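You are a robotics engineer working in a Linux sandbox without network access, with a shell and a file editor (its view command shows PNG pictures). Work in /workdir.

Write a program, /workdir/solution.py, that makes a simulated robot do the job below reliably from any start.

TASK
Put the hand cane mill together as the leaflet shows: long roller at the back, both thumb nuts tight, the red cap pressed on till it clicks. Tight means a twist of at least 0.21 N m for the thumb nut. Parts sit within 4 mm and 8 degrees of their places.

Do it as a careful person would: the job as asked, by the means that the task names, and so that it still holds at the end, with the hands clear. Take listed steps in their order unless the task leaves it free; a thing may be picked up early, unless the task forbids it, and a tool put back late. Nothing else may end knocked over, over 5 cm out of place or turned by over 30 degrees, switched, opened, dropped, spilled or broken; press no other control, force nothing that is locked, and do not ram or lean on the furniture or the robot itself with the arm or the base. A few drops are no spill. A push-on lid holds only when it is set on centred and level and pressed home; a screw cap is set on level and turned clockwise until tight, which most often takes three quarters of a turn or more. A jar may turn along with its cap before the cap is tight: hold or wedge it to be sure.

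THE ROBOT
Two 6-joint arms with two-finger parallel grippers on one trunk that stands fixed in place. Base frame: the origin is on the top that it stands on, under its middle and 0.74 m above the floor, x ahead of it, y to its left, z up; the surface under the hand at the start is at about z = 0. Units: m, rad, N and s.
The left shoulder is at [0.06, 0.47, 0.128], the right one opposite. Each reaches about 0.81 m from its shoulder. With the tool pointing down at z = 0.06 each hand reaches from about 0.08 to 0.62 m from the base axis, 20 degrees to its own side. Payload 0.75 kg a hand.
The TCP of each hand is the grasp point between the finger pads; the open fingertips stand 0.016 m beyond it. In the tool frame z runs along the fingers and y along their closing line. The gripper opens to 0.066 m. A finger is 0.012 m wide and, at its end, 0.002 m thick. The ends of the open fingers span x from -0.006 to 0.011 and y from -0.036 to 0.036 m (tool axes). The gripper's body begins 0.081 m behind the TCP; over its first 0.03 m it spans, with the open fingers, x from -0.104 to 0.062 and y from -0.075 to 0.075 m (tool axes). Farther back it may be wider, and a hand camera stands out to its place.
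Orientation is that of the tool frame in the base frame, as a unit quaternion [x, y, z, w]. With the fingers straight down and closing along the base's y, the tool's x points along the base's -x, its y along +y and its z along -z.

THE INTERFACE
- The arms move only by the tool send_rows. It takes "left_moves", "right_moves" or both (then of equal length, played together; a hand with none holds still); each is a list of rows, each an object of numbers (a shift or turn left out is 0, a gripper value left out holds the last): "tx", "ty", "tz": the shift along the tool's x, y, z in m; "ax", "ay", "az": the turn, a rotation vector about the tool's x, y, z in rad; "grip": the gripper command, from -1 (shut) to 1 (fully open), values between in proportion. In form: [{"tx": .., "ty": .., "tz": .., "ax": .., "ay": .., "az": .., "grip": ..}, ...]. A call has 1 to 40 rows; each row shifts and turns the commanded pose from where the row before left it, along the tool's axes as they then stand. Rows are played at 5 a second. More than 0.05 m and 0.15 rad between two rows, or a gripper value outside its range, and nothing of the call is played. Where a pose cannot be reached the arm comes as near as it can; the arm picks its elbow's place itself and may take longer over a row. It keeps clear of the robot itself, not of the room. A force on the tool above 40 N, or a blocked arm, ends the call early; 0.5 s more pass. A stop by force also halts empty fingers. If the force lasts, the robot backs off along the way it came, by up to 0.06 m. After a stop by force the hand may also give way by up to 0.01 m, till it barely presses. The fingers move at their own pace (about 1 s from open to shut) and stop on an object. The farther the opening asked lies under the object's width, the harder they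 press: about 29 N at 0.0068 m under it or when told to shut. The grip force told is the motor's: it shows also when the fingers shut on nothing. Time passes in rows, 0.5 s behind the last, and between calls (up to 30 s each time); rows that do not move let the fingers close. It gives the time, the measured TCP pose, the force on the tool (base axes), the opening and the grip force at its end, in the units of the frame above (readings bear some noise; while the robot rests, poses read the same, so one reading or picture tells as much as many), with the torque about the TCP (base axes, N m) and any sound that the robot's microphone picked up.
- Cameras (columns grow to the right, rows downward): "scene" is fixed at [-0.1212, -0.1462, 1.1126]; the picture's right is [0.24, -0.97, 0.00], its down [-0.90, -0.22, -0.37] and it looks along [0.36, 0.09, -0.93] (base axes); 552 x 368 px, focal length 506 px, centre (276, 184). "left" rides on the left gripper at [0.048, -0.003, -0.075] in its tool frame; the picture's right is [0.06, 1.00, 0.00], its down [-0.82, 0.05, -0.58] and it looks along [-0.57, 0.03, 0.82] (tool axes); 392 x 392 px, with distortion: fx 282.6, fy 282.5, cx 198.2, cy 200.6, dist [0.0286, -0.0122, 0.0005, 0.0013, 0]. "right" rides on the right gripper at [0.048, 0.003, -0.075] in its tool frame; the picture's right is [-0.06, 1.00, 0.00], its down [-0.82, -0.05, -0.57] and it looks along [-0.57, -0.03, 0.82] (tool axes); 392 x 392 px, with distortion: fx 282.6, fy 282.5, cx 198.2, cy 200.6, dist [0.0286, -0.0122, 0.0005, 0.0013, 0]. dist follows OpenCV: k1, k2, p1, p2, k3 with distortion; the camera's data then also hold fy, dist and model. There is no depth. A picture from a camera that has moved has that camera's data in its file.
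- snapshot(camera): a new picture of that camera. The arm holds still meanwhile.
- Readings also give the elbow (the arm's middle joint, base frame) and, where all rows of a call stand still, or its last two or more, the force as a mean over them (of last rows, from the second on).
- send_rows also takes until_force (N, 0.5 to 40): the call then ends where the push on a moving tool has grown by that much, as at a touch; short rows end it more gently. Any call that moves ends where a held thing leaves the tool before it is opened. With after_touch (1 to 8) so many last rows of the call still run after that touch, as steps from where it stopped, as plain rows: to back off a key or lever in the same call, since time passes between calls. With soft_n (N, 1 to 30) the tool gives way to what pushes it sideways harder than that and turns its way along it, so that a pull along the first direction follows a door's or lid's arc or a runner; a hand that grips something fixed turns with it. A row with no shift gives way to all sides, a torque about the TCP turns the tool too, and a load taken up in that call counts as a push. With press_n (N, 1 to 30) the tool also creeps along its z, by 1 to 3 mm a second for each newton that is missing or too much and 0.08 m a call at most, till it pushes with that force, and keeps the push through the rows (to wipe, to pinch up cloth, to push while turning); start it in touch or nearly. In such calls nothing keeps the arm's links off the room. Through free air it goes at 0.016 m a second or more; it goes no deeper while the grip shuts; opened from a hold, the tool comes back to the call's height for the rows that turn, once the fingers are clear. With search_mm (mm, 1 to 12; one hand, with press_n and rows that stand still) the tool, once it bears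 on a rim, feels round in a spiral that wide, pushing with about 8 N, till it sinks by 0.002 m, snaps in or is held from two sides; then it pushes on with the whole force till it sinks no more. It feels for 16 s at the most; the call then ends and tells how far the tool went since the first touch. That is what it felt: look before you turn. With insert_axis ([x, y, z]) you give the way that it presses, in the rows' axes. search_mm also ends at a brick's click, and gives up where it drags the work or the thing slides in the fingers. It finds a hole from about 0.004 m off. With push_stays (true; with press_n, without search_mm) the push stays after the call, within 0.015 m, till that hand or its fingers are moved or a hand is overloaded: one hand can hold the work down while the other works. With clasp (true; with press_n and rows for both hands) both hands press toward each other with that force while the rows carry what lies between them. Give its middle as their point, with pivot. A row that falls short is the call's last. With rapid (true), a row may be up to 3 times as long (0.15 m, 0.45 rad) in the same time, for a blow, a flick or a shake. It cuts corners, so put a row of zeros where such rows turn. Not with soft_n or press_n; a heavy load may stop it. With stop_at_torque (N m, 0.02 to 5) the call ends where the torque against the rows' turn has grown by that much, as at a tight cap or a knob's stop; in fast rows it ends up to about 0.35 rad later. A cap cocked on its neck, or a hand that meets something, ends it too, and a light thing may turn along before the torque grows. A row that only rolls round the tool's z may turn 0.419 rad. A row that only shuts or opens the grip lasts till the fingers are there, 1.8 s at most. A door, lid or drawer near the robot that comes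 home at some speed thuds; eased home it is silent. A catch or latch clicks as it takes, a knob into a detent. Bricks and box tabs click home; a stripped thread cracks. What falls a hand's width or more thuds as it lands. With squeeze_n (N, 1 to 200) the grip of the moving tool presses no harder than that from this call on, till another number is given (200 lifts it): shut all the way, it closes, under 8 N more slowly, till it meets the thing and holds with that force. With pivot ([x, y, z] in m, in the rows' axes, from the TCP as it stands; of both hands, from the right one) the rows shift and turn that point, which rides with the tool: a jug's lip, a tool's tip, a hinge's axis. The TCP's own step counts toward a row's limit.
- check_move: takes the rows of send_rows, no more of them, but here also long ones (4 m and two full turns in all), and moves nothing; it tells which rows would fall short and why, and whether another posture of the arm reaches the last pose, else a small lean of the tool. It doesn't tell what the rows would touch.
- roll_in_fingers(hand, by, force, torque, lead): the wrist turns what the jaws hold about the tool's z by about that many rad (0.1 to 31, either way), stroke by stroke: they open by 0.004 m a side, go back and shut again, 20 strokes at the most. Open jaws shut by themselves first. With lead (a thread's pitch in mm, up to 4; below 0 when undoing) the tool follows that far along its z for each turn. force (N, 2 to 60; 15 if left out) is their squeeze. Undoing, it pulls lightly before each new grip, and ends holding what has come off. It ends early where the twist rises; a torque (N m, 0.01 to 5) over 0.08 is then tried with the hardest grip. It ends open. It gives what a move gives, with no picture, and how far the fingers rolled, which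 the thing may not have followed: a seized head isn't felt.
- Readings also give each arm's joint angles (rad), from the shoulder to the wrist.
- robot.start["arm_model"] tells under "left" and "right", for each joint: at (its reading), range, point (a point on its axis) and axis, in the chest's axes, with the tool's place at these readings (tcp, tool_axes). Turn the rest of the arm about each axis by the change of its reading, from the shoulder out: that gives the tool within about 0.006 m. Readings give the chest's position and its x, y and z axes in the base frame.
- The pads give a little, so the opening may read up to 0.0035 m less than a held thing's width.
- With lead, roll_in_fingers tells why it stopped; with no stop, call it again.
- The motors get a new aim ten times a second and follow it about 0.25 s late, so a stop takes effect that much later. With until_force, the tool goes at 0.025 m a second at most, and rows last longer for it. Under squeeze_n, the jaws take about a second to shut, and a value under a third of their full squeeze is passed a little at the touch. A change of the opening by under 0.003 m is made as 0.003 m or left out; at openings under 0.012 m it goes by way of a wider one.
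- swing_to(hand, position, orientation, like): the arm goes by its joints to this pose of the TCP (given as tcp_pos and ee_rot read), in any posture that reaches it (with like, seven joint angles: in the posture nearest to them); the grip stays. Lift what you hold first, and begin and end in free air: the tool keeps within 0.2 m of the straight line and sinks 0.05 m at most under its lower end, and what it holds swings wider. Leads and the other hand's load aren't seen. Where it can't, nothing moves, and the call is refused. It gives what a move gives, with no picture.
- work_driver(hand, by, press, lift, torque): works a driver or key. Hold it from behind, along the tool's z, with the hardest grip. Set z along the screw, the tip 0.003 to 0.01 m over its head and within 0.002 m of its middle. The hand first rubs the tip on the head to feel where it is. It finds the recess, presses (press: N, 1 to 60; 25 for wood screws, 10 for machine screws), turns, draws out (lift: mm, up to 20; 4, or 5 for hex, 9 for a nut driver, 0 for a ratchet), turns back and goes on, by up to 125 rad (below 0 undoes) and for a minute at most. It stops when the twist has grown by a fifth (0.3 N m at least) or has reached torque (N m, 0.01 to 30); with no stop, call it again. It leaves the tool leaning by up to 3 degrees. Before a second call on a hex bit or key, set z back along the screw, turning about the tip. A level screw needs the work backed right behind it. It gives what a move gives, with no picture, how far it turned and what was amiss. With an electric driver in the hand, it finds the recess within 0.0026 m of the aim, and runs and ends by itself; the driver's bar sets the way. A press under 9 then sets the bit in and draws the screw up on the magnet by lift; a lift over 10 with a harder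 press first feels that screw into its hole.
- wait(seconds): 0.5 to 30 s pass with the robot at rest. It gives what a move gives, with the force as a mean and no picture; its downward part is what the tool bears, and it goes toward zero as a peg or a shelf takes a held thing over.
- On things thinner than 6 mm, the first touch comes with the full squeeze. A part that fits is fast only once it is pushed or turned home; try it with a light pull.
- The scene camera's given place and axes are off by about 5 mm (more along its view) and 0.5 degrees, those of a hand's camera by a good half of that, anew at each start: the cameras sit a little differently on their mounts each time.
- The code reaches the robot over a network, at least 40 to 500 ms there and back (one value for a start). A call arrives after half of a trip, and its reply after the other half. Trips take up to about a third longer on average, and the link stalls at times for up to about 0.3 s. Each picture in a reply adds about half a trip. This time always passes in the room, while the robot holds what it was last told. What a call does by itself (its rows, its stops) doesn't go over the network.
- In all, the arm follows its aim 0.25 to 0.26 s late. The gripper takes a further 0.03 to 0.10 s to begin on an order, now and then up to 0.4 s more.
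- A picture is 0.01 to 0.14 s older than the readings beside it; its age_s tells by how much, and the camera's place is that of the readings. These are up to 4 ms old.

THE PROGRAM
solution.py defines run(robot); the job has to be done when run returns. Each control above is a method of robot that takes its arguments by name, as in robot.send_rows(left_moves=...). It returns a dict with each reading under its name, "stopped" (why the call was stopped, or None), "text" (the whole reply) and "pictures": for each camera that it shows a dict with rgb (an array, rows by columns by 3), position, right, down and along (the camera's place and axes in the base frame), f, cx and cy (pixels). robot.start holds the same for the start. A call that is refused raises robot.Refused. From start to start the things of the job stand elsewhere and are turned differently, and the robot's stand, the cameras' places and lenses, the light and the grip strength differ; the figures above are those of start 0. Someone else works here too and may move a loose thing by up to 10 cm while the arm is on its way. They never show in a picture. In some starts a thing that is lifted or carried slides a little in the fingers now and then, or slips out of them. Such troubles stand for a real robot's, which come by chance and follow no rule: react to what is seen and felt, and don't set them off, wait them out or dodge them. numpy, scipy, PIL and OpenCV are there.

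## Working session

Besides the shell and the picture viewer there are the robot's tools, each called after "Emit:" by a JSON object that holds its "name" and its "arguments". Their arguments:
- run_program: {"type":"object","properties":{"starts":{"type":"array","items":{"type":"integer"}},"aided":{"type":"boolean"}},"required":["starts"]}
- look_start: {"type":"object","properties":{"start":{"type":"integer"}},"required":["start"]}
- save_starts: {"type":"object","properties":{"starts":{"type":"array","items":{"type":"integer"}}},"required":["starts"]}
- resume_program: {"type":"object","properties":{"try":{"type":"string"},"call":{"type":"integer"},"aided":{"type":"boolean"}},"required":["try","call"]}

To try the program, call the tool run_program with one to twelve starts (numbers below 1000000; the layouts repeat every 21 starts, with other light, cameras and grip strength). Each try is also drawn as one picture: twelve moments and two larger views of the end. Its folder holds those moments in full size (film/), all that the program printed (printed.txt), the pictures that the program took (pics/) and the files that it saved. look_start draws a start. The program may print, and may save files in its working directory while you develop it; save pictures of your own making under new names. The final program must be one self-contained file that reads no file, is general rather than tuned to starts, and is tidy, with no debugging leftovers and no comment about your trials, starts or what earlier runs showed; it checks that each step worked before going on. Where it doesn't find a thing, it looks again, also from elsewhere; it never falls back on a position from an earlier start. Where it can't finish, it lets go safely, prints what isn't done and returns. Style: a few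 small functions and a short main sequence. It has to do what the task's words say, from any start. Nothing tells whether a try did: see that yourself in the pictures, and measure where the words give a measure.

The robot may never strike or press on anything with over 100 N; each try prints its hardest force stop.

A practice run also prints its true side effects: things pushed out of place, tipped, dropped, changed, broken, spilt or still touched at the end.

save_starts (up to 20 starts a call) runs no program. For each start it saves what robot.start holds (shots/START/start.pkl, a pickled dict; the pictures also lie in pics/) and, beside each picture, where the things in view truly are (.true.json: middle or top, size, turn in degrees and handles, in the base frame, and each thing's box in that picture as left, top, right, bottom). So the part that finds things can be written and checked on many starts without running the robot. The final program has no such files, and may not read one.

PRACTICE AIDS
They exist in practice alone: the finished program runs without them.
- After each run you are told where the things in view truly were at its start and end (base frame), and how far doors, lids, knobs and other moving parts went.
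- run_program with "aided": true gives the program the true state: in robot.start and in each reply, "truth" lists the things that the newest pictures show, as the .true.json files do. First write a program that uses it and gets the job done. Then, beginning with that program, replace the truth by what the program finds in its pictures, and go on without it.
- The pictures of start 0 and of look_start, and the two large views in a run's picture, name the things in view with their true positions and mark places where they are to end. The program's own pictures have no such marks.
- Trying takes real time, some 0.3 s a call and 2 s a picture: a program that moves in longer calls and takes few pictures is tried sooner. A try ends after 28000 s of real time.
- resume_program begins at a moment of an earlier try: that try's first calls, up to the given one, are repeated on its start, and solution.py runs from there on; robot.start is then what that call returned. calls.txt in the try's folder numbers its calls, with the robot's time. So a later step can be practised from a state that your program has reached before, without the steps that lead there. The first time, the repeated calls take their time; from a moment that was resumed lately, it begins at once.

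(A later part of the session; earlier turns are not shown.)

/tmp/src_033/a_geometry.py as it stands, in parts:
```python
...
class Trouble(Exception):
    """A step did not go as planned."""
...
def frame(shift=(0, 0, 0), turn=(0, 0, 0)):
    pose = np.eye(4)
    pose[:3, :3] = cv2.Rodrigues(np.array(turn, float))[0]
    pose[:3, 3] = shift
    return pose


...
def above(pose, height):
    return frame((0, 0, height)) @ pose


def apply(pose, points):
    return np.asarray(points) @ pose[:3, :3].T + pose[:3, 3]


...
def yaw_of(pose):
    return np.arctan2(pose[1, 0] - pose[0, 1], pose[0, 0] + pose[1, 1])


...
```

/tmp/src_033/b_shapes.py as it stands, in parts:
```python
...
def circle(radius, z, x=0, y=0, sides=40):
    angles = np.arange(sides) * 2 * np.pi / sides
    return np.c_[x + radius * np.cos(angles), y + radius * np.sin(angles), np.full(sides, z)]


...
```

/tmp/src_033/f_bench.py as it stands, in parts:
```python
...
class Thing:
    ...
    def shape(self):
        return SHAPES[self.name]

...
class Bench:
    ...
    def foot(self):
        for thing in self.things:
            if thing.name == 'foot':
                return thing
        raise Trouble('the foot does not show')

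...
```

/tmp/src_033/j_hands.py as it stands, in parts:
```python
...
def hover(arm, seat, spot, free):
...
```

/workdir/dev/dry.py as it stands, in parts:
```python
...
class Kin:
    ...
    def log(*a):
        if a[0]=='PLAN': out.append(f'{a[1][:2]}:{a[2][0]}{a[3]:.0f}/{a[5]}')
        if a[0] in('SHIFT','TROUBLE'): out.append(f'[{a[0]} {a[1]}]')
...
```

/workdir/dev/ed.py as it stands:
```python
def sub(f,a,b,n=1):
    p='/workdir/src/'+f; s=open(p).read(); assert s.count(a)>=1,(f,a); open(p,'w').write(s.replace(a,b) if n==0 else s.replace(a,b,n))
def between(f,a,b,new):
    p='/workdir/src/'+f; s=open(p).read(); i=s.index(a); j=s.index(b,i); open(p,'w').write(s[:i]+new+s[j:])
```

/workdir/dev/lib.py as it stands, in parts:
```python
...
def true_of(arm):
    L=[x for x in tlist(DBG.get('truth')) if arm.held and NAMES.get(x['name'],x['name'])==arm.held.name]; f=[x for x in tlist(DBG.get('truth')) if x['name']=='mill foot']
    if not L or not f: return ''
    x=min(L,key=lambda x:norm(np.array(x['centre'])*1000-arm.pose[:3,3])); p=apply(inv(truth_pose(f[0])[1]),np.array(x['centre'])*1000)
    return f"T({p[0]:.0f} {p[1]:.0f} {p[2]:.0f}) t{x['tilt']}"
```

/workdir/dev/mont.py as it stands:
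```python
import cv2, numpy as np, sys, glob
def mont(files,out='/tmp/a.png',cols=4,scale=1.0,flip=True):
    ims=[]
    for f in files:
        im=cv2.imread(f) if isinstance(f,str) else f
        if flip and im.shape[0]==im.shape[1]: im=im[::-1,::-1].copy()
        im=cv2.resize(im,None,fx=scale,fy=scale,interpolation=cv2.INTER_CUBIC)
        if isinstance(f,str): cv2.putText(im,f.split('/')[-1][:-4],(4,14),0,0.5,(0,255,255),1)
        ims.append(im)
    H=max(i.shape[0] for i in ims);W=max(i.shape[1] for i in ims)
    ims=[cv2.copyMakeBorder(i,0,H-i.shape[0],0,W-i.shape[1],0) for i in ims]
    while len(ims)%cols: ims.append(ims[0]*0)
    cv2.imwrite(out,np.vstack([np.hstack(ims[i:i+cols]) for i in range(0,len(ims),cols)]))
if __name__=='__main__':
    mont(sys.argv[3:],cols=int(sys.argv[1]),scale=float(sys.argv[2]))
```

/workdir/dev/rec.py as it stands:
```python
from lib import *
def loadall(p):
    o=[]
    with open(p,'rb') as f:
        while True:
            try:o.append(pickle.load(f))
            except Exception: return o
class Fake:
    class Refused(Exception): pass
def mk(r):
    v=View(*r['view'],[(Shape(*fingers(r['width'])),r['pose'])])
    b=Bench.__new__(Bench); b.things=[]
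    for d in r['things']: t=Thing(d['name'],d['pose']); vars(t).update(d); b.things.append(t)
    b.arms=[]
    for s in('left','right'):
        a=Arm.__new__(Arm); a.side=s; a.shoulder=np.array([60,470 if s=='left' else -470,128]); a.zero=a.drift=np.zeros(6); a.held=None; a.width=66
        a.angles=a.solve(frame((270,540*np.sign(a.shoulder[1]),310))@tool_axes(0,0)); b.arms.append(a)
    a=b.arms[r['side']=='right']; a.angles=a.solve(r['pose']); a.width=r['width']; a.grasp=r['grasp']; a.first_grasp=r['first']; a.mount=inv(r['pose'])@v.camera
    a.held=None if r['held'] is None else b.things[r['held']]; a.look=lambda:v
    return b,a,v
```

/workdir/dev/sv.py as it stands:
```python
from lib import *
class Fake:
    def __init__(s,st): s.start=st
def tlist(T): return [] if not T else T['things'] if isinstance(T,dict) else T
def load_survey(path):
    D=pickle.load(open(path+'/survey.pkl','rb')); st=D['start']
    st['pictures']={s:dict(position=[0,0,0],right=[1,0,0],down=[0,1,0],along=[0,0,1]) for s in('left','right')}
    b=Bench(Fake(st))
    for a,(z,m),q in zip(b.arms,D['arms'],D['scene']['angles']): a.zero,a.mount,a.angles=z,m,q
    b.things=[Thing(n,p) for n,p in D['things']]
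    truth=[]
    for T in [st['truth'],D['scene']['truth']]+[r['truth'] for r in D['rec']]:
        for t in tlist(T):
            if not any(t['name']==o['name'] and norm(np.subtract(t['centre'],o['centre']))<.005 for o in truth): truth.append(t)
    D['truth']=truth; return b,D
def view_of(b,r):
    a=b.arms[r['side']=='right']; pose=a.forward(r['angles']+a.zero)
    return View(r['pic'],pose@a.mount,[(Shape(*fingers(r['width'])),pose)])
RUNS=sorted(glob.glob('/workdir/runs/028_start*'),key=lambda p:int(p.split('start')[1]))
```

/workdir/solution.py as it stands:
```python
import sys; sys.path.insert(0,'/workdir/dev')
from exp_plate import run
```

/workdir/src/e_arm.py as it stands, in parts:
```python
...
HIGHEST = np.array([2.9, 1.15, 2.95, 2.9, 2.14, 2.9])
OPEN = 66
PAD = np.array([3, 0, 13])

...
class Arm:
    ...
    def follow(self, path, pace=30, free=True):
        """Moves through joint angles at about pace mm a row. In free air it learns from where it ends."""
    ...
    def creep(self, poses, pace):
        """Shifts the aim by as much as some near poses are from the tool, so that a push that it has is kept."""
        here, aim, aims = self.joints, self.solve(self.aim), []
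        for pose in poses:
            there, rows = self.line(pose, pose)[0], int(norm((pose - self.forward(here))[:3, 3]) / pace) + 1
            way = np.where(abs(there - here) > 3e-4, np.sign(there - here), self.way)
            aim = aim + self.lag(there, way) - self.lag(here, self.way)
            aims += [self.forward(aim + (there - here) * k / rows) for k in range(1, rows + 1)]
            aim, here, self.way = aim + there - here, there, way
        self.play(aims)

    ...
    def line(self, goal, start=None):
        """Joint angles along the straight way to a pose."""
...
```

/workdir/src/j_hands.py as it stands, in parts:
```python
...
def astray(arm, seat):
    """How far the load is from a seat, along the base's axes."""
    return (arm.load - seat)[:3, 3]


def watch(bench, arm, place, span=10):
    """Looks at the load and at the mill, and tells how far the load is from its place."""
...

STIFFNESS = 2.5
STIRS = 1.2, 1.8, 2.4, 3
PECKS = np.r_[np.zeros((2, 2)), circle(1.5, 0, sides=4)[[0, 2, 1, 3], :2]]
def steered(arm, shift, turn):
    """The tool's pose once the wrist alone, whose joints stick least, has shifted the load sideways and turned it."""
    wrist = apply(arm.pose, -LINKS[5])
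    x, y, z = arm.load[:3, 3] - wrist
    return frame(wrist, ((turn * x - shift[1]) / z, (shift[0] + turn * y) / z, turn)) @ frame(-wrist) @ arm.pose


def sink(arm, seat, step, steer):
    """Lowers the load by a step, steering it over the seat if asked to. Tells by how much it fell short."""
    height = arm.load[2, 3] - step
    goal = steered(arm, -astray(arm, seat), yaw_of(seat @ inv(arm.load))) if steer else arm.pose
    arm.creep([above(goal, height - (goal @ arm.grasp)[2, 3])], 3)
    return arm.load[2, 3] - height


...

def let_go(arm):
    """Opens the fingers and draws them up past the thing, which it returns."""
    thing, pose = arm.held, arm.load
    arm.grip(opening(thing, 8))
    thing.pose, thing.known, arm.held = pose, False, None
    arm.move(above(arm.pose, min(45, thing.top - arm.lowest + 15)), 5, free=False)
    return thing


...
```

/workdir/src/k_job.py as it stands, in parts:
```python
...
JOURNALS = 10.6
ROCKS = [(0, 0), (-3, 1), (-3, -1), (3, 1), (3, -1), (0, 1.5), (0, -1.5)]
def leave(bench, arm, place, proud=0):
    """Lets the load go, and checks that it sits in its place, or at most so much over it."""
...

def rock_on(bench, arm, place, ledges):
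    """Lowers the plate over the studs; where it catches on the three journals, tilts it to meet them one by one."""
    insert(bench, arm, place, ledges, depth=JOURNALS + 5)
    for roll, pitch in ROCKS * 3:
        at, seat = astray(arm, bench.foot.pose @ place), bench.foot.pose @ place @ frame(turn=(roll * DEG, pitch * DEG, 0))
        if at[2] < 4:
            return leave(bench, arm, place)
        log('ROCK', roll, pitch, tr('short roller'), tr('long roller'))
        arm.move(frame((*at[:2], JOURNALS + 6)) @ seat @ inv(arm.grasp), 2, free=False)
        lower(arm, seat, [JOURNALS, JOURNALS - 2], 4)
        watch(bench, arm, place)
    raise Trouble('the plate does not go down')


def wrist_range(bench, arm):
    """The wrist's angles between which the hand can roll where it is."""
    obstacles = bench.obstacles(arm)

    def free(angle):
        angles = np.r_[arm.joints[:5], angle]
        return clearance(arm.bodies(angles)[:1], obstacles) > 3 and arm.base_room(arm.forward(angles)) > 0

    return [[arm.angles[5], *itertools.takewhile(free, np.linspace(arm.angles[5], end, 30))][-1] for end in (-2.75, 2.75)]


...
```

```bash
cd /workdir; cat src/i_plan.py; cat dev/stub.sh dev/build.py dev/s.sh dev/ed.py; ls dev
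```

```text
# ---------------------------------------------------------------- choosing an arm and a grip

# seats: gives the poses at which a thing may end; rise: the height that it is lowered from.
Goal = namedtuple('Goal', 'seats rise coaxial', defaults=(45, False))
# grip: the tool's pose on the thing as it rests; grasp: the thing's pose in the tool once it is lifted.
Plan = namedtuple('Plan', 'cost arm thing grip grasp seat', defaults=(None,) * 5)
LEANS = np.radians([0, 12, 24, 36, 45, -12, -24, -36])
SIDE_LEANS = np.radians([24, 36, 41, 45, 50, 54, 70, 90, -24, -36, -41, -45, -50, -54, -70, -90])
DEEP = PAD - [0, 0, 3]


def tipped(thing, angle):
    """The pose of a thing that lies, when its top end has been raised till it leans by the angle."""
    pose = spin(np.arctan2(thing.pose[1, 2], thing.pose[0, 2]), thing.pose[:3, 3]) @ frame(turn=(0, angle, 0))
    return above(pose, thing.bottom - apply(pose, thing.shape.points)[:, 2].min())


def hinged(thing, grasp, part):
    """The tool's pose on a roller that has swung part of the way up between the fingers, to end in the given grasp."""
    tool, point = tipped(thing, 0) @ inv(grasp), apply(inv(grasp), DEEP)
    return frame(apply(tipped(thing, (1 - part) * tilt_of(thing.pose)), point) - apply(tool, DEEP)) @ tool


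def grasps(hold, leans, headings, point):
    """Poses of a thing in the tool, with a point between the fingers on its axis."""
    for lean, heading in itertools.product(leans, headings):
        height = hold.tips + (FINGER[0][4] - point[2]) * np.cos(lean) + 5 * np.sin(abs(lean))
        yield inv(frame((0, 0, height)) @ tool_axes(heading * DEG, lean) @ frame(-point))


def grips(thing, coaxial):
    """The ways to take a thing, each as the tool poses that it passes in doing so, and the grasp that results."""
    hold, flip = thing.hold, frame((0, 0, thing.shape.height), (0, np.pi, 0))
    if thing.swings:
        return [([hinged(thing, grasp, part) for part in (0, 1 / 3, 1)], grasp)
                for grasp in grasps(hold, LEANS, hold.headings[:2], PAD)]
    leans, point = (LEANS[:1], PAD * [0, 1, 1]) if coaxial else (SIDE_LEANS, DEEP) if thing.lying else (LEANS, PAD)
    options = [grasp @ flip if thing.upturned else grasp for grasp in grasps(hold, leans, hold.headings, point)]
    poses = [thing.pose, thing.pose @ flip] if thing.name == 'spacer' else [thing.pose]
    return [([pose @ inv(grasp)], grasp) for pose in poses for grasp in options]


def effort(arm, poses, rise, width, obstacles, floor=0):
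    """How awkward it is to work at the first of some tool poses, pass the others and rise; infinite if it can't be done."""
    work, poses = poses[0], [*poses, above(poses[-1], rise)]
    if work[2, 2] > -0.53 or apply(work, hand(width).points)[:, 2].min() < floor - 2:
        return np.inf
    if not all(arm.reaches(pose, 0.08) for pose in poses):
        return np.inf
    angles = [arm.solve(pose) for pose in poses]
    room = min(clearance(arm.bodies(joints, width)[:3], obstacles) for joints in angles)
    if room < 1.5:
        return np.inf
    return ((np.pi - tilt_of(work)) / (15 * DEG) + 10 * abs(work[2, 1]) + 8 * max(0, 1.0 - min(joints[2] for joints in angles))
            + 0.4 * abs(angles[0][5]) + 30 / (room + 3) + 0.4 * max(0, 18 - arm.base_room(work)))


def opening(thing, margin):
    return min(OPEN, thing.hold.width + margin)


def cheapest(plans):
    return min(plans, key=lambda plan: plan.cost, default=Plan(np.inf))


def takings(bench, thing, omit=None, coaxial=False):
    """The ways to take a thing, with how awkward each is."""
    obstacles, floor = bench.standing(thing, omit) + FIXTURES, min(thing.bottom, 2)
    return [Plan(effort(arm, tools, 50, opening(thing, 14), obstacles, floor), arm, thing, inv(thing.pose) @ tools[0], grasp)
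            for tools, grasp in grips(thing, coaxial) for arm in bench.arms]


def plan_move(bench, thing, goal):
    """The least awkward way to take a thing to its goal."""
    best, known, obstacles, seats = Plan(np.inf, thing=thing), {}, bench.standing(thing) + FIXTURES, list(goal.seats(thing))
    for plan in sorted(takings(bench, thing, coaxial=goal.coaxial), key=lambda plan: plan.cost):
        for seat in seats if plan.cost < best.cost else ():
            pose = seat @ inv(plan.grasp)
            key = plan.arm, *np.round(pose[:3] * [20, 20, 20, .3]).ravel()
            if key not in known:
                known[key] = effort(plan.arm, [pose], goal.rise, opening(thing, 8), obstacles)
            best = cheapest([best, plan._replace(cost=plan.cost + 1.5 * known[key], seat=seat)])
    return best


def upright(thing, place):
    """Poses at which a thing stands at a place, at any turn."""
    return turns(place @ spin(yaw_of(inv(place) @ (tipped(thing, 0) if thing.lying else thing.pose))), 15)


def roomy(bench, thing, seats):
    """Those of some seats on the table at which a thing keeps clear of all others."""
    obstacles = bench.standing(thing) + FIXTURES
    return [seat for seat in seats if clearance([(thing.shape, above(seat, 10))], obstacles) > 12]


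def on_table(bench, spots):
    return Goal(lambda thing: roomy(bench, thing, [seat for spot in spots for seat in upright(thing, frame(spot))]))


def on_its_side(bench, spot, direction):
    attitudes = turns(spin(direction) @ frame(turn=(0, np.pi / 2, 0)), 15)
    return Goal(lambda thing: roomy(bench, thing, [resting(thing.shape, attitude, spot) for attitude in attitudes]))


def free_spots(bench, thing):
    """Free places on the table, well apart, those that both arms reach best first."""
    spots, chosen = np.mgrid[60:480:20, -400:401:20, :1].reshape(3, -1).T, []
    room = (np.min([distances(bench.standing(thing) + FIXTURES, spots + [0, 0, z], 100) for z in (5, 20)], 0)
            - min(30, norm(thing.shape.points[:, :2], axis=1).max()))
    reach = np.max([norm(spots[:, :2] - arm.shoulder[:2], axis=1) for arm in bench.arms], 0)
    order = np.argsort(np.maximum(reach, 500) - 1.5 * np.minimum(room, 60))
    for spot in spots[order[room[order] > 20]]:
        if all(norm(spot - other) > 50 for other in chosen) and on_table(bench, [spot]).seats(thing):
            chosen.append(spot)
    return chosen


def stopover(bench, thing, stops, goal, limit):
    """That one of the stops, if any, by way of which a thing gets to its goal less awkwardly than the limit."""
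    home, best = thing.pose, None
    for stop in stops:
        there = plan_move(bench, thing, stop)
        if there.cost < limit:
            thing.pose = there.seat
            cost = max(there.cost, plan_move(bench, thing, goal).cost)
            thing.pose = home
            if cost < limit:
                best, limit = stop, cost
        if limit < 14:
            break
    return best
printf "import sys; sys.path.insert(0,'/workdir/dev')\nfrom lib import run\n" > /workdir/solution.py
import glob,re,ast
s='\n'.join(open(f).read().rstrip('\n')+'\n' for f in sorted(glob.glob('/workdir/src/[a-z]_*.py')))
s=re.sub(r'(?m)^ *log\(.*\n','',s)
s=re.sub(r'\n{4,}','\n\n\n',s)
ast.parse(s)
assert not re.search(r'\b(UNITS|tr|checkpoint|log)\b',s.replace('np.log','')),'leftover'
open('/workdir/solution.py','w').write(s); print(len(s.split('\n')),'lines')
#!/bin/bash
# s.sh RUNDIR-prefix [from] [to] [exclude]   full log between calls
cd /workdir; r=$(ls -d runs/$1 | tail -1); grep -v "${4:-zzzz}" $r/log.txt | awk -v a=${2:-0} -v b=${3:-99999} '{c=substr($1,2)+0} c>=a && c<=b' | tr -s ' ' | sed 's/\[ /[/g; s/\(\.[0-9]\)[0-9]\( \|\]\)/\1\2/g; s/np.float64//g' | cut -c1-${W:-150}
def sub(f,a,b,n=1):
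    p='/workdir/src/'+f; s=open(p).read(); assert s.count(a)>=1,(f,a); open(p,'w').write(s.replace(a,b) if n==0 else s.replace(a,b,n))
def between(f,a,b,new):
    p='/workdir/src/'+f; s=open(p).read(); i=s.index(a); j=s.index(b,i); open(p,'w').write(s[:i]+new+s[j:])
M.pkl
__pycache__
an1.py
an10.py
an11.py
an12.py
an13.py
an14.py
an15.py
an2.py
an20.py
an21.py
an22.py
an23.py
an3.py
an30.py
an4.py
an40.py
an41.py
an42.py
an43.py
an5.py
an6.py
an7.py
an8.py
an9.py
base.py
build.py
chk.pkl
cmp.py
d.sh
dims.py
dry.py
dry2.py
dry3.py
dry4.py
dry5.py
ed.py
exp_bush.py
exp_nut.py
exp_plate.py
fing.pkl
footcal.py
footcal2.py
footcal3.py
fr.py
grips.py
jt.py
jt2.py
kin.py
l.sh
lay.py
lib.py
lib_old.py
m1.py
m2.py
m3.py
meas.py
mont.py
piv.py
piv2.py
piv3.py
piv4.py
plantest.py
plot.py
proto.py
proto2.py
rec.py
resume.txt
s.sh
s2_bush.pkl
s2_cal.pkl
s2_plate.pkl
s2_roll.pkl
s2_spacer.pkl
sq.py
steps.txt
stiff.py
stub.sh
studs.py
sv.py
t1.py
t10.py
t11.py
t12.py
t13.py
t14.py
t15.py
t16.py
t17.py
t18.py
t19.py
t2.py
t20.py
t21.py
t22.py
t23.py
t3.py
t30.py
t4.py
t5.py
t6.py
t7.py
t8.py
t9.py
tt.py
vis.py
```

```bash
cd /workdir; cat dev/lib.py dev/exp_plate.py dev/tt.py; cat dev/resume.txt dev/steps.txt; ls runs | tail -20
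```

```text
import glob,os,sys
for f in sorted(glob.glob('/workdir/src/[a-z]_*.py')):
    exec(compile(open(f).read(),f,'exec'),globals())
import json,pickle,time
from mont import mont
np.set_printoptions(precision=2,suppress=True,linewidth=200)
def cam_of(p):
    U,_,V=np.linalg.svd(np.array([p['right'],p['down'],p['along']]).T); T=frame(np.array(p['position'])*1000); T[:3,:3]=U@V; return T
def load_pic(path):
    d=json.load(open(path[:-4]+'.json')); d['rgb']=cv2.imread(path)[:,:,::-1].copy(); return d
def load(path):
    d=load_pic(path); return View(d,cam_of(d))
COLS=((0,255,255),(255,0,255),(255,255,0),(0,0,255),(0,255,0),(255,128,0))
def overlay(view,items,scale=2,screens=(),text='',normals=False):
    im=cv2.resize(view.image[:,:,::-1].copy(),None,fx=scale,fy=scale,interpolation=cv2.INTER_CUBIC)
    for k,(shape,pose) in enumerate(items):
        _,_,px,n,c=view.edges(shape,pose,[s for s in screens if s[0] is not shape],4)
        for (u,v),m in zip(px,n):
            p=(int((u+.5)*scale),int((v+.5)*scale)); cv2.circle(im,p,1 if scale>=2 else 0,COLS[k%6],-1)
            if normals: cv2.line(im,p,(int(p[0]+6*m[0]),int(p[1]+6*m[1])),COLS[k%6])
    if im.shape[0]==im.shape[1]: im=im[::-1,::-1].copy()
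    if text: cv2.putText(im,text,(4,14),0,0.5,(0,255,255),1)
    return im
def sheet(ims,cols=4,scale=1.0,out='/tmp/a.png'): mont(ims,out,cols,scale,flip=False)
NAMES={'mill foot':'foot','strainer cup':'cup','bearing plate':'plate','thumb nut':'nut','crank cap':'cap'}
def truth_pose(t):
    n=NAMES.get(t['name'],t['name'])
    if n not in SHAPES: return n,None
    c=np.array(t['centre'])*1000; sh=SHAPES[n]; R=spin((t['yaw']-90*(n=='crank'))*DEG)
    mid={'foot':np.array([0,-8,60.5])}.get(n,sh.middle)
    if t['tilt']>45: R=R@frame(turn=(0,np.pi/2,0))
    T=frame(c-R[:3,:3]@mid)@R
    if t['tilt']<5 and abs(T[2,3])<1.5: T[2,3]=0
    return n,T
def truth_things(bench,truth):
    for t in (truth['things'] if isinstance(truth,dict) else truth):
        n,T=truth_pose(t)
        if T is not None and not any(o.name==n and norm(o.pose[:3,3]-T[:3,3])<15 for o in bench.things):
            bench.things.append(Thing(n,T))
DBG={'n':0,'on':False,'calls':0}
def name_of(shape): return next((k for k,v in SHAPES.items() if v is shape),'?')
def dbg(view,items,text,screens=()):
    if not DBG['on']: return
    os.makedirs('dbg',exist_ok=True); DBG['n']+=1
    cv2.imwrite(f"dbg/{DBG['n']:04d}.jpg",overlay(view,items,2,screens,f"{DBG['n']} c{DBG['calls']} {text}"))
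_fit=fit
def fit(views,shape,guess,sigma,*a,**k):
    r=_fit(views,shape,guess,sigma,*a,**k)
    if DBG['on'] and views:
        dbg(views[-1],[(shape,r.pose)],f'{name_of(shape)} q{r.quality:.2f} n{r.count}',k.get('screens',()))
    return r
def log(*a):
    with open('log.txt','a') as f: print(f"c{DBG['calls']} #{DBG['n']}",*a,file=f)
TIMES={}; T0=time.time()
def times(): print('wall',round(time.time()-T0),'cpu',round(time.process_time()),{k:(n,round(t)) for k,(n,t) in TIMES.items()})
class Spy:
    def __init__(s,robot): s.r=robot; s.start=robot.start; s.Refused=robot.Refused; DBG['on']=True
    def __getattr__(s,name):
        def call(**k):
            t0=time.time(); r=getattr(s.r,name)(**k); DBG['calls']+=1; e=TIMES.setdefault(name,[0,0]); e[0]+=1; e[1]+=time.time()-t0
            DBG['time']=r.get('time_s',DBG.get('time'))
            if r.get('truth'):
                DBG['truth']=r['truth']
                for t in tlist(r['truth']): DBG.setdefault('seen',{})[t['name'],*np.round(t['centre'],2)]=t
            with open('calls.pkl','ab') as f: pickle.dump((name,k,{a:b for a,b in r.items() if a!='pictures'}),f)
            extra=[l for l in r['text'].split('\n') if not l.startswith(('stops so far','truth','left_','right_','time_s','chest','left joints','right joints'))]
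            if extra and name!='snapshot': log('   ROBOT',name,' / '.join(extra)[:600])
            return r
        return call

UNITS=np.array([1,1,1,DEG,DEG,DEG])
def tlist(T): return [] if not T else T['things'] if isinstance(T,dict) else T
def tr(name):
    T=tlist(DBG.get('truth')); f=[x for x in T if x['name']=='mill foot']
    if not f: return None
    F=truth_pose(f[0])[1]; P=[(apply(inv(F),np.array(x['centre'])*1000),x) for x in T if NAMES.get(x['name'],x['name'])==name]
    return [(p.round(1).tolist(),round(x['yaw']-f[0]['yaw'])%360,x['tilt']) for p,x in P if abs(p[0])<140 and abs(p[1])<70]
def checkpoint(b):
    os.makedirs('state',exist_ok=True)
    keep=('zero','shift','way','shoulder','mount','aim','drift','angles','width','clicks')
    pickle.dump(([{k:getattr(a,k) for k in keep} for a in b.arms],[dict(vars(t)) for t in b.things]),open(f"state/{DBG['calls']}.pkl",'wb'))
    return f"t{DBG.get('time',0):.0f} cpu{time.process_time():.0f}"
def restore(robot,path):
    A,T=pickle.load(open(path,'rb'))
    robot.start.setdefault('pictures',{})
    for s in('left','right'): robot.start['pictures'][s]=dict(position=[0,0,0],right=[1,0,0],down=[0,1,0],along=[0,0,1])
    b=Bench(robot)
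    for a,v in zip(b.arms,A): vars(a).update(v)
    for v in T: t=Thing(v['name'],v['pose']); vars(t).update(v); b.things.append(t)
    return b
def pack(view): return dict(rgb=view.image,f=view.focal[0],fy=view.focal[1],cx=view.centre[0]+.5,cy=view.centre[1]+.5,dist=view.dist),view.camera
def quiet(f):
    def g(*a,**k):
        on=DBG['on']; DBG['on']=False
        try: return f(*a,**k)
        finally: DBG['on']=on
    return g
def record(kind,bench,arm,view,**k):
    with open('views.pkl','ab') as f: pickle.dump(dict(kind=kind,view=pack(view),side=arm.side,pose=arm.pose,width=arm.width,grasp=arm.grasp,first=arm.first_grasp,held=bench.things.index(arm.held) if arm.held else None,things=[dict(vars(t)) for t in bench.things],call=DBG['calls'],truth=DBG.get('truth'),**k),f)
_check_load=quiet(check_load)
def check_load(bench,arm,view):
    record('load',bench,arm,view)
    try: return _check_load(bench,arm,view)
    finally: dbg(view,[(arm.held.shape,arm.load)],'load '+arm.held.name,bench.standing())
_check_mill=check_mill
def check_mill(bench,arm,view,span):
    record('mill',bench,arm,view,span=span); return _check_mill(bench,arm,view,span)
_look=Arm.look
def look(self): DBG['view']=_look(self); return DBG['view']
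Arm.look=look
_sight=quiet(sight)
def sight(bench,arm,thing,span,sigma):
    before=thing.pose,thing.known
    try: return _sight(bench,arm,thing,span,sigma)
    finally:
        record('sight',bench,arm,DBG['view'],thing=bench.things.index(thing),before=before,span=span,sigma=sigma)
        dbg(DBG['view'],[(thing.shape,thing.pose)],'sight '+thing.name,bench.standing(thing))
def audit(b):
    o=''
    for t in DBG.get('seen',{}).values():
        n,P=truth_pose(t)
        if P is None: continue
        c=[x for x in b.things if x.name==n and x.lying==(tilt_of(P)>1) and norm(x.middle-apply(P,x.shape.core))<(50 if x.lying else 15)]
        if not c: o+=f' MISSING {n}{P[:3,3].round()}'
        elif n in('plate','crank','foot') and abs(wrap(yaw_of(c[0].pose@inv(P))))>.1: o+=f' YAW {n} {wrap(yaw_of(c[0].pose@inv(P)))/DEG:.0f}'
    log('AUDIT',len(b.things),o)
_explore=quiet(explore)
def explore(b): _explore(b); audit(b)
look_again=quiet(look_again)
_settle=settle
def settle(views,shape,guess,screens):
    r=_settle(views,shape,guess,screens)
    with open('examine.pkl','ab') as f: pickle.dump(dict(views=[(pack(v),[(sh.points,v.camera@p) for sh,p in v.screens]) for v in views],name=name_of(shape),guess=guess,screens=[(name_of(a),p) for a,p in screens if name_of(a)!='?'],truth=DBG.get('truth'),call=DBG['calls']),f)
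    DBG['on']=True
    for v in views: dbg(v,[(shape,r.pose)],f'examine q{r.quality:.2f}',screens)
    DBG['on']=False
    return r
_run=run
def run(robot):
    try: _run(Spy(robot))
    except Exception:
        import traceback; log('CRASH',traceback.format_exc()); raise
    finally:
        import resource; log('END',DBG.get('time'),time.process_time(),resource.getrusage(0).ru_maxrss//1024,'MB')
def true_of(arm):
    L=[x for x in tlist(DBG.get('truth')) if arm.held and NAMES.get(x['name'],x['name'])==arm.held.name]; f=[x for x in tlist(DBG.get('truth')) if x['name']=='mill foot']
    if not L or not f: return ''
    x=min(L,key=lambda x:norm(np.array(x['centre'])*1000-arm.pose[:3,3])); p=apply(inv(truth_pose(f[0])[1]),np.array(x['centre'])*1000)
    return f"T({p[0]:.0f} {p[1]:.0f} {p[2]:.0f}) t{x['tilt']}"
import sys; sys.path.insert(0,'/workdir/dev')
from lib import *
import lib
def resume(robot,pattern='/workdir/runs/*/state/*.pkl'):
    want=open('/workdir/dev/resume.txt').read().split()
    def miss(f):
        A,_=pickle.load(open(f,'rb')); e=0
        for side,v in zip(('left','right'),A):
            a=Arm.__new__(Arm); vars(a).update(v); e+=norm(a.forward(a.angles)[:3,3]-a.shift-np.array(robot.start[side+'_tcp_pos'])*1000)
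        return e
    f=min(['/workdir/runs/'+w for w in want],key=miss); log('RESUME',f,miss(f)); d=f.split('/state')[0]
    b=restore(robot,f)
    robot.start['pictures']={s:load_pic(d+f'/pics/000_{s}.png') for s in('left','right')}
    return b
def main(robot,names):
    b=resume(robot)
    for step in STEPS:
        if step.name in names and empty_places(b,step): carry_out(b,step)
def run(robot):
    try: main(Spy(robot),open('/workdir/dev/steps.txt').read().strip().split(','))
    except Exception:
        import traceback; log('CRASH',traceback.format_exc())
    log('END',DBG.get('time'))
"""tt.py run from to names... : true poses (foot axes) whenever they change"""
from rec import *
run,a,b,names=sys.argv[1],int(sys.argv[2]),int(sys.argv[3]),sys.argv[4:]
C=loadall(f'/workdir/runs/{run}/calls.pkl'); foot=None; last=None
for i,(n,k,r) in enumerate(C):
    L=tlist(r.get('truth'))
    foot=next((x for x in L if x['name']=='mill foot'),foot)
    if foot and a<=i+1<=b and L:
        F=truth_pose(foot)[1]; s=''
        for x in L:
            nm=NAMES.get(x['name'],x['name'])
            if any(nm.endswith(q) for q in names):
                p=apply(inv(F),np.array(x['centre'])*1000)
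                if abs(p[0])<150 and abs(p[1])<90 or os.environ.get('ALL'): s+=f" {nm[:2]}[{p[0]:.1f} {p[1]:.1f} {p[2]:.0f}]y{(x['yaw']-foot['yaw'])%360:.0f}t{x['tilt']}"
        if s!=last and s: print(f'c{i+1}',s); last=s
032_start22/state/533.pkl 032_start29/state/689.pkl 032_start31/state/700.pkl
plate
031_start3
032_start21
032_start22
032_start23
032_start24
032_start25
032_start26
032_start27
032_start28
032_start29
032_start30
032_start31
032_start32
033_start21
033_start25
033_start26
033_start32
037_start22
038_start29
039_start31
```

```bash
cd /workdir; W=190 dev/s.sh 039_start31 0 9999 'MILL\|LOAD\|alt' | head -120
```

```text
c0 #0 RESUME /workdir/runs/032_start31/state/700.pkl 4.271796641849961
c0 #0 ===== plate t0 cpu1
c0 #0 PLAN plate right 14.1 lean 12 [402.0 -205.6 18. ]
c4 #0 SIGHT plate 0.9 335 [1.0 -0.8 -2.7]
c7 #1 SIGHT plate 0.8 477 [0.0 0.1 -0.2]
c9 #2 SIGHT plate 0.8 550 [0.0 0.2 0.0]
c9 #3 miss [0.1 0.9 -0.0 -0.1 -0.0 -0.4 ]
c12 #4 OUTLOOK [-69.9 -3.5]
c15 #6 SEEN [-0.4 -71.7 70.7 0.0 -0.3 0.2]
c17 #8 SEEN [0.0 1.4 73.0 -0.1 -0.6 -0.3]
c18 #8 at [0.4 -0.6 67.7] F [4.7 12.2 0.3] strain 0 0 T(1 11 171) t1
c19 #8 at [0.6 0. 64.9] F [4.3 12.8 0.7] strain 0.0 0 T(1 12 168) t1
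c20 #8 at [-0.6 0.7 64.5] F [4. 10.1 0.1] strain 0.4 0.7 T(-0 10 167) t0
c21 #8 at [1.2 -0.3 63.6] F [3.5 9.7 -1.8] strain -0.1 0.9 T(1 12 166) t1
c22 #8 at [-1.5 -0.2 61.7] F [3.9 10.5 -2.2] strain -1.1 0.1 T(1 9 164) t0
c23 #8 at [0.3 0.0 61.9] F [3.2 10.9 -0.4] strain 0.9 1.4 T(1 11 165) t1
c24 #8 at [-0.0 -0.3 58.8] F [4.9 13.3 -0.3] strain -1.0 -0.6 T(1 11 162) t1
c25 #8 at [-0.0 -0.4 59.0] F [4.7 12.3 -0.3] strain 0.3 0.7 T(1 11 162) t1
c26 #8 at [0.1 -0.0 58.5] F [3.2 7.7 -1.2] strain 0.5 1.3 T(1 11 161) t1
c27 #8 at [-0.7 0.4 57.6] F [4.2 12.6 -0.7] strain 0.9 1.4 T(-0 10 160) t1
c28 #8 at [0.7 -0.6 51.7] F [4.9 12. -0.1] strain 0.0 0 T(1 11 155) t1
c29 #8 at [-0.7 -0.1 52.3] F [2.4 7.2 -1.6] strain 1.1 1.7 T(1 10 155) t0
c30 #8 at [1.1 0.6 52.0] F [3.9 10.4 0.1] strain 2.6 2.5 T(0 12 155) t1
c31 #8 at [-1.0 -1.3 48.2] F [1.2 5.9 -2.4] strain -1.1 -0.2 T(2 10 151) t0
c32 #8 at [-0.6 1.0 48.8] F [2.7 8.3 -1.8] strain 0.8 1.4 T(-0 10 152) t1
c33 #8 at [0.3 -1.7 45.8] F [3. 6.7 -3.1] strain -1.6 -0.4 T(2 11 149) t1
c34 #8 at [0.5 2.3 41.6] F [3.5 10. -1. ] strain 3.0 3.3 T(-2 11 145) t1
c35 #8 stirred 1.2
c35 #8 at [-0.1 0.2 39.0] F [0.5 3.2 -2.9] strain -0.4 0.8 T(1 11 142) t1
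c36 #8 at [1.6 1.8 32.5] F [3.4 9.9 -2. ] strain 1.5 2.3 T(-1 12 135) t1
c37 #8 at [-1.3 0.3 28.8] F [3.5 8.4 -1. ] strain 2.2 2.6 T(-0 9 131) t1
c38 #8 at [0.1 -0.6 28.3] F [2.9 7.1 -1.6] strain 2.6 3.2 T(1 11 131) t1
c39 #8 stirred 1.2
c39 #8 at [-0.7 -1.7 27.2] F [0.1 1.2 -3.8] strain 0.7 2.1 T(2 10 130) t1
c40 #8 at [0.3 0.6 28.2] F [0.8 1.4 -2.8] strain 3.1 4.2 T(-0 11 131) t1
c41 #8 stirred 1.8
c41 #8 at [0.8 0.4 28.9] F [2.4 6.1 -1.6] strain 1.4 2.0 T(0 12 132) t1
c42 #8 at [-0.1 -0.8 27.4] F [1.6 0.5 -3.9] strain 0.1 1.6 T(1 11 130) t1
c43 #8 at [0.2 0.8 27.8] F [-0.3 1.8 -3.4] strain 1.8 3.1 T(-0 11 130) t1
c44 #8 at [-0.0 0.7 27.3] F [1.5 3.2 -2.6] strain 2.7 3.7 T(-0 10 130) t1
c45 #8 stirred 2.4
c46 #10 SEEN [2.5 -1.4 22.5 0.4 0.3 0.2]
c46 #10 at [-1.3 -2.5 22.5] F [-1.2 -3.2 -4.8] strain 0 0 T(2 10 126) t1
c47 #10 at [-0.0 0.7 24.0] F [-1.4 -3.6 -4. ] strain 0.0 0 T(-1 12 128) t1
c48 #10 at [0.6 1.8 24.7] F [2.1 4.5 -0.2] strain 3.3 1.8 T(-2 12 128) t2
c49 #10 stirred 1.2
c49 #10 at [-0.7 -0.4 22.6] F [-0.9 -3.9 -3.3] strain -0.0 -0.3 T(-0 11 126) t1
c50 #10 at [0.3 0.9 23.0] F [1.1 2.1 -1. ] strain 2.4 1.2 T(-1 12 127) t1
c51 #10 at [0.5 0.8 23.1] F [1.7 3.3 -2.2] strain 3.1 2.4 T(-1 12 127) t2
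c52 #10 stirred 1.8
c52 #10 at [-0.3 0.7 21.5] F [0.1 2.9 -3.3] strain 1.1 0.8 T(-1 11 125) t1
c53 #10 at [-0.7 0.8 21.7] F [0.6 5.2 0.8] strain 4.0 2.1 T(-1 11 125) t1
c54 #10 stirred 2.4
c54 #10 at [-0.8 0.2 23.3] F [-1.8 -4.4 -3.6] strain 1.4 1.2 T(-1 11 127) t1
c55 #10 at [1.2 0.1 23.2] F [-1.4 -2.7 -2.1] strain 3.0 2.3 T(0 13 127) t2
c56 #10 stirred 3
c56 #10 at [0.1 0.2 22.0] F [-0.3 -0.1 -3.1] strain 1.4 1.0 T(-1 12 126) t1
c57 #10 at [0.2 0.2 22.1] F [-1.3 -2.9 -4.2] strain 2.2 2.2 T(-1 12 126) t1
c58 #10 at [0.2 0.2 22.1] F [-1.1 -1.6 -2. ] strain 4.1 3.3 T(-1 12 126) t1
c59 #12 SEEN [-0.3 0.3 22.0 1.3 -0.3 0.0]
c59 #12 PECK plate [0. 0.] stuck [0.3 0.3 22.0] T(-1 12 126) t1
c60 #12 at [-1.1 -0.1 27.3] F [-2.4 -5.8 -5.7] strain 0 0 T(-0 11 131) t0
c62 #14 SEEN [-0.2 -0.1 25.9 0.1 -0.0 -0.1]
c62 #14 at [-0.0 0.2 25.9] F [2.2 4.4 -0.6] strain 0 0 T(0 12 130) t0
c63 #14 at [0.3 -0.6 25.5] F [-1.3 -4.1 -2.9] strain 0.0 0 T(0 12 129) t1
c64 #14 at [0.3 0.2 25.7] F [1.5 4.6 0.2] strain 2.5 1.3 T(0 12 129) t0
c65 #14 at [0.0 -0.4 25.1] F [0.1 1.1 -2. ] strain 2.1 1.8 T(0 12 129) t0
c66 #14 at [-0.7 0.6 22.6] F [1.1 2.7 -1.3] strain 1.0 0.3 T(-1 11 126) t0
c67 #14 at [-0.1 0.2 21.9] F [1. 4.3 -0.4] strain 1.8 0.8 T(0 12 126) t0
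c68 #14 at [0.1 -0.1 20.1] F [1.5 4.2 -0.2] strain 1.2 0.1 T(0 12 124) t0
c69 #14 at [0.1 -0.1 19.9] F [0.3 2.4 -1.7] strain 1.5 1.0 T(0 12 124) t0
c70 #14 at [0.2 0.3 19.7] F [1. 3.5 -1.1] strain 2.6 1.9 T(0 12 124) t0
c71 #14 at [-0.0 -0.5 17.4] F [1.9 4.4 -1.2] strain 1.4 0.7 T(0 12 121) t0
c72 #14 at [0.2 -0.2 8.8] F [-3.2 -9.1 4.5] strain -3.1 -6.0 T(0 12 113) t1
c73 #14 at [0.3 -0.1 8.8] F [-1.2 -5.1 7.9] strain -0.6 -4.9 T(0 12 113) t1
c74 #14 at [0.3 -0.1 8.8] F [-1.3 -4.3 7.5] strain 0.3 -3.8 T(0 12 113) t1
c75 #14 at [0.0 0.5 8.8] F [-0.1 0.1 14.6] strain 4.3 -2.7 T(-1 12 113) t1
c76 #14 at [0.1 0.5 8.8] F [1.3 1. 14.8] strain 5.4 -1.6 T(-1 12 113) t1
c77 #16 SEEN [-1.1 0.2 8.9 -0.1 -0.4 0.2 ]
c77 #16 PECK plate [0. 0.] IN [0.1 1.1 8.9] T(-1 12 113) t1
c77 #16 ROCK 0 0 [([-39.7, -0.9, 73.0], 285, 0), ([40.4, -1.1, 73.0], 15, 0)] [([-1.4, 23.1, 91.0], 270, 0)]
c78 #16 at [-0.2 -0.4 12.6] F [0.7 1.2 -6.6] strain 0 0 T(1 11 116) t1
c79 #16 at [0.2 1.0 12.5] F [-1.3 -1.8 -1.2] strain 0.0 0 T(-1 12 117) t1
c80 #16 at [0.2 1.1 12.2] F [0.2 -0.4 0.4] strain 1.4 0.8 T(-1 12 116) t1
c81 #16 at [0.3 1.3 11.5] F [0.1 -0.8 -0.9] strain 1.3 1.2 T(-1 12 116) t1
c82 #16 at [0.3 1.3 11.1] F [-0.9 -1.3 -1.3] strain 1.9 1.9 T(-1 12 115) t1
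c83 #16 at [0.0 1.2 10.2] F [0. 0. -0.3] strain 2.5 2.1 T(-1 12 114) t1
c84 #16 at [0.0 1.2 10.0] F [0.5 2.7 8.7] strain 7.0 3.0 T(-1 12 114) t1
c85 #16 stirred 1.2
c85 #16 at [-0.3 0.1 8.6] F [-0.7 -2.7 1. ] strain 1.4 0.5 T(-0 11 113) t2
c86 #16 at [-0.0 0.6 6.6] F [0.4 1.3 0.6] strain 0.3 -0.4 T(0 12 110) t2
c87 #16 at [-0.1 0.7 4.6] F [0.8 1. 0.2] strain -0.7 -1.3 T(-0 11 109) t2
c88 #16 at [0.1 0.6 3.9] F [0.6 1. 1.8] strain 0.3 -0.9 T(-0 11 108) t2
c89 #16 at [0.2 0.8 3.5] F [0.7 1.3 6.7] strain 3.0 -0.2 T(-1 12 107) t2
c90 #16 at [0.3 0.8 3.5] F [1.4 4.3 8.2] strain 4.7 0.9 T(-1 12 107) t2
c91 #16 at [0.3 0.8 3.5] F [1.4 3.1 9.5] strain 6.3 2.0 T(-1 12 107) t2
c92 #18 SEEN [-2.7 0.1 3.4 -0.0 2.1 0.0]
c95 #20 RESULT plate 0.6 [-1.7 0.0 2.4 -0.2 2.4 0.0] [([0.0, 12.0, 107.0], 0, 2)]
c95 #20 END 1497.8
```

```bash
cd /workdir; rm -rf /tmp/src_039; cp -r src /tmp/src_039; cd dev; cat > /tmp/e1.py <<'EOF'
from ed import *
sub('e_arm.py','''            way = np.where(abs(there - here) > 3e-4, np.sign(there - here), self.way)
            aim = aim + self.lag(there, way) - self.lag(here, self.way)
''','''            way = np.where(abs(there - here) * WRIST > 3e-4, np.sign(there - here), self.way)
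            aim = aim + 0.6 * (self.lag(here, way) - self.lag(here, self.way))
''')
sub('e_arm.py','OPEN = 66\n','WRIST = np.array([0, 0, 0, 1, 1, 1])\nOPEN = 66\n')
sub('j_hands.py','STIFFNESS = 2.5\n','')
between('j_hands.py','def sink(','def let_go(','''def hover(arm, pose):
    """Brings the load to a pose from a little over it, so that the joints are set for going on down."""
    goal = pose @ inv(arm.grasp)
    arm.follow(arm.line(above(goal, 2.5)) + arm.line(goal, above(goal, 2.5)), 3, not arm.bumped)


def sink(arm, seat, step, steer):
    """Lowers the load by a step, steering it over the seat if asked to. Tells by how much it fell short."""
    miss = astray(arm, seat)[:2]
    goal = steered(arm, -0.7 * miss * (norm(miss) > 0.6), 0.7 * yaw_of(seat @ inv(arm.load))) if steer else arm.pose
    arm.creep([above(goal, -step)], 3)
    return (arm.pose - goal)[2, 3] + step


def stir(arm, radius):
    """Moves the load round a small circle, twisting it to and fro."""
    ring, twist = circle(radius, 0, sides=8)[:, :2], min(0.03, 0.6 / arm.held.shape.radius) * 2 / radius
    arm.creep([steered(arm, (x, y), twist * x * y) for x, y in (*ring, ring[0], (0, 0))], 1.3)
    arm.bumped = True


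def lower(arm, seat, ledges, depth, end=-6, mouth=np.inf):
    """Lowers the load to a height over its seat; False if it comes to stand before that.

    Down to the mouth it is steered. Near ledges and under depth it goes in short steps; over depth it is stirred where it catches.
    """
    lag, ease, stirs, caught = 0, np.inf, 0, np.inf
    while (height := astray(arm, seat)[2]) > end:
        log('  at', astray(arm, seat), 'F', arm.force, 'strain', round(arm.force[2] - ease + lag, 1), round(lag, 1), true_of(arm))
        if arm.force[2] - ease + lag < (5.5 if height > depth else 9):
            step = np.clip(height - max([depth] + [ledge + 2.5 for ledge in ledges if ledge < height + 3.5]), 1.1, 8)
            lag = max(0, lag + sink(arm, seat, step, height > mouth + 0.5))
            if ease == np.inf or step > 3 and lag < 2:
                lag, ease = 0, arm.force[2]
            continue
        stirs, caught = stirs * (height > caught - 3), height
        if height < depth or stirs == len(STIRS):
            return False
        stir(arm, STIRS[stirs])
        log('  stirred', STIRS[stirs])
        lag, stirs = 0, stirs + 1
    return True


def insert(bench, arm, place, ledges, depth=4):
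    """Works the load down to within depth of its place on the foot, or till it clicks; the last ledge is the mouth."""
    at, clicks = np.array([0, 0, ledges[0]]), arm.clicks
    for aside in PECKS:
        aimed, guided = frame((*aside, 0)) @ place, at[2] + 9 < ledges[-1]
        hover(arm, frame(at * [guided, guided, 1] + [0, 0, 7]) @ bench.foot.pose @ aimed)
        if lower(arm, bench.foot.pose @ aimed, ledges, depth, ledges[-1] + 4, ledges[-1]):
            watch(bench, arm, place)
            lower(arm, bench.foot.pose @ aimed, ledges, depth, mouth=ledges[-1])
        at = watch(bench, arm, place)
        log('PECK', arm.held.name, aside, 'IN' if at[2] < depth else 'stuck', at, true_of(arm))
        if at[2] < depth or arm.clicks > clicks:
            return
    raise Trouble('the %s does not go in' % arm.held.name)


''')
between('k_job.py','def rock_on(','def wrist_range(','''def rock_on(bench, arm, place, ledges):
    """Lowers the plate over the studs; where it catches on the three journals, tilts it to meet them one by one."""
    insert(bench, arm, place, ledges, depth=JOURNALS + 5)
    for rock in ROCKS * 3:
        seat = bench.foot.pose @ place
        low, high = np.sort(apply(inv(seat) @ arm.load, [(x, 0, 0) for x, _ in STUDS])[:, 2])
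        if high < 4:
            return leave(bench, arm, place)
        log('ROCK', rock, round(low, 1), round(high, 1), tr('short roller'), tr('long roller'))
        seat, height = (seat @ frame(turn=np.radians([*rock, 0])), JOURNALS + 4) if low > 4 else (seat, min(high, JOURNALS + 4))
        hover(arm, frame((*astray(arm, seat)[:2], height)) @ seat)
        lower(arm, seat, [JOURNALS, 6], 1.8)
        watch(bench, arm, place)
    raise Trouble('the plate does not go down')


''')
EOF
python3 /tmp/e1.py; cd ..; grep -n "STIFFNESS" src/*; export OMP_NUM_THREADS=1 OPENBLAS_NUM_THREADS=1; cat dev/dry5.py | head -80
```

```text
src/j_hands.py:162:STIFFNESS = 2.5
src/j_hands.py:198:        strain = 0 if ease is None else lag + (arm.force[2] - ease) / STIFFNESS
src/j_hands.py:211:        lag, stirs = min(lag, 1.4 - (arm.force[2] - ease) / STIFFNESS), stirs + 1
"""fallen parts, one per run: python3 dry5.py first last"""
import dry
from dry import *
CASES=[(n,t) for n,T in FALLEN.items() for t in T[1:]]
def case(k):
    rng=np.random.default_rng(k); name,tilt=CASES[k%len(CASES)]; i=int(rng.choice([0,2,3,4,5,6,7,8,9,10,11]))
    def carry(b,st):
        if st.name!=name:
            if STEPS.index(next(s for s in STEPS if s.name==st.name))<[s.name for s in STEPS].index(name):
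                for t,p in zip(b.loose(st.name),lib.empty_places(b,st)): t.pose=next(lib.seats_for(b,st,t)); t.fitted=True
            return
        for t,p in list(zip(b.loose(st.name),lib.empty_places(b,st)))[1:]: t.pose=b.foot.pose@p; t.fitted=True
        t=b.loose(name)[0]
        for _ in range(500):
            u=rng.uniform(); spot=np.r_[(u*t.middle+(1-u)*b.foot.middle)[:2]+rng.normal(0,50,2),0]
            P=resting(t.shape,spin(rng.uniform(0,6.28))@frame(turn=(0,tilt*DEG,0)),spot)
            if clearance([(t.shape,above(P,10))],b.standing(t)+FIXTURES)>3: break
        t.pose=P; lib.log('TROUBLE',f'<{k} L{i} {name} {tilt} {spot[:2].round()}>')
        lib.fit_part(b,st)
    lib.carry_out=carry
    dry(i)
for k in range(int(sys.argv[1]),int(sys.argv[2]),int(sys.argv[3]) if len(sys.argv)>3 else 1): case(k)Traceback (most recent call last):
  File "/tmp/e1.py", line 1, in <module>
    from ed import *
ModuleNotFoundError: No module named 'ed'
```

```bash
cd /workdir; PYTHONPATH=dev python3 /tmp/e1.py; grep -n "STIFFNESS" src/*; cat dev/dry.py
```

```text
from sv import *
import lib
class Kin:
    class Refused(Exception): pass
    def __init__(s,st): s.start=st
def dry(i):
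    b,D=load_survey(RUNS[i]); b.robot=Kin(None); things,_=pickle.load(open(RUNS[i]+'/found.pkl','rb'))
    b.things=[Thing(n,p@spin(-np.pi/2) if n=='crank' and OLD else p) for n,p in things]
    b.things+=[Thing('wall',t.pose@frame((225,0,0))) for t in b.things if t.name=='leaflet']
    T=[truth_pose(t) for t in D['truth']]
    for t in b.things:
        c=[P for n,P in T if n==t.name and P is not None and norm(P[:3,3]-t.pose[:3,3])<15]
        if c and not t.lying and t.name!='foot': t.pose=frame(t.pose[:3,3])@spin(yaw_of(c[0]))
    out=[]
    def log(*a):
        if a[0]=='PLAN': out.append(f'{a[1][:2]}:{a[2][0]}{a[3]:.0f}/{a[5]}')
        if a[0] in('SHIFT','TROUBLE'): out.append(f'[{a[0]} {a[1]}]')
    lib.log=log; lib.checkpoint=lambda b:0; lib.complete=lambda *a:None
    def follow(self,path,pace=30,free=True):
        for q in path:
            if not self.reaches(self.forward(q),-0.05): out.append('UNREACH')
        self.angles=path[-1]-self.zero; self.aim=self.forward(self.angles)
    def grip(self,w,newtons=200): self.width=max(w,self.held.hold.width-2) if self.held else w
    Arm.follow=follow; Arm.grip=grip; Arm.look=lambda s:None
    for a in b.arms: a.force=0
    lib.sight=lambda bench,arm,thing,span,sigma:setattr(thing,'pose',above(thing.pose,-thing.bottom) if thing.bottom<0 else thing.pose)
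    lib.check_load=lambda *a:True; lib.check_mill=lambda *a:None; lib.refit=lambda v,s,g,*a:Fit(g,1,100)
    def put(bench,arm,place,ledges):
        arm.move(bench.foot.pose@place@inv(arm.grasp))
        if arm.held.name=='nut': out.append('R%.1f'%np.diff(lib.wrist_range(bench,arm))[0])
        t=lib.let_go(arm)
        if t.name=='cap':
            t0=time.time(); arm,P=lib.plan_press(bench,t,apply(t.pose,(0,0,19))); bench.park(bench.other(arm)); arm.grip(0); bench.travel(arm,above(P,20)); out.append('P%.0f/%.1fs'%(180-tilt_of(P)/DEG,time.time()-t0))
        return t
    t0=time.time()
    try:
        for st in STEPS: lib.screw_on=put if st.name=="nut" else None; lib.carry_out(b,st._replace(put=put))
    except (Trouble,Lost,AttributeError) as e: out.append("FAILED "+str(e))
    lib.withdraw(b)
    print(RUNS[i].split('_')[-1],' '.join(out),round(time.time()-t0),flush=True)
OLD=True
if __name__=='__main__':
    for i in map(int,sys.argv[1:]): dry(i)
```

```bash
cd /workdir; export OMP_NUM_THREADS=1 OPENBLAS_NUM_THREADS=1; python3 dev/build.py; python3 -m pyflakes solution.py 2>&1 | head; sh dev/stub.sh; python3 -c "import solution; print('ok')"
```

```text
1967 lines
python3.13: No module named pyflakes
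ok
```

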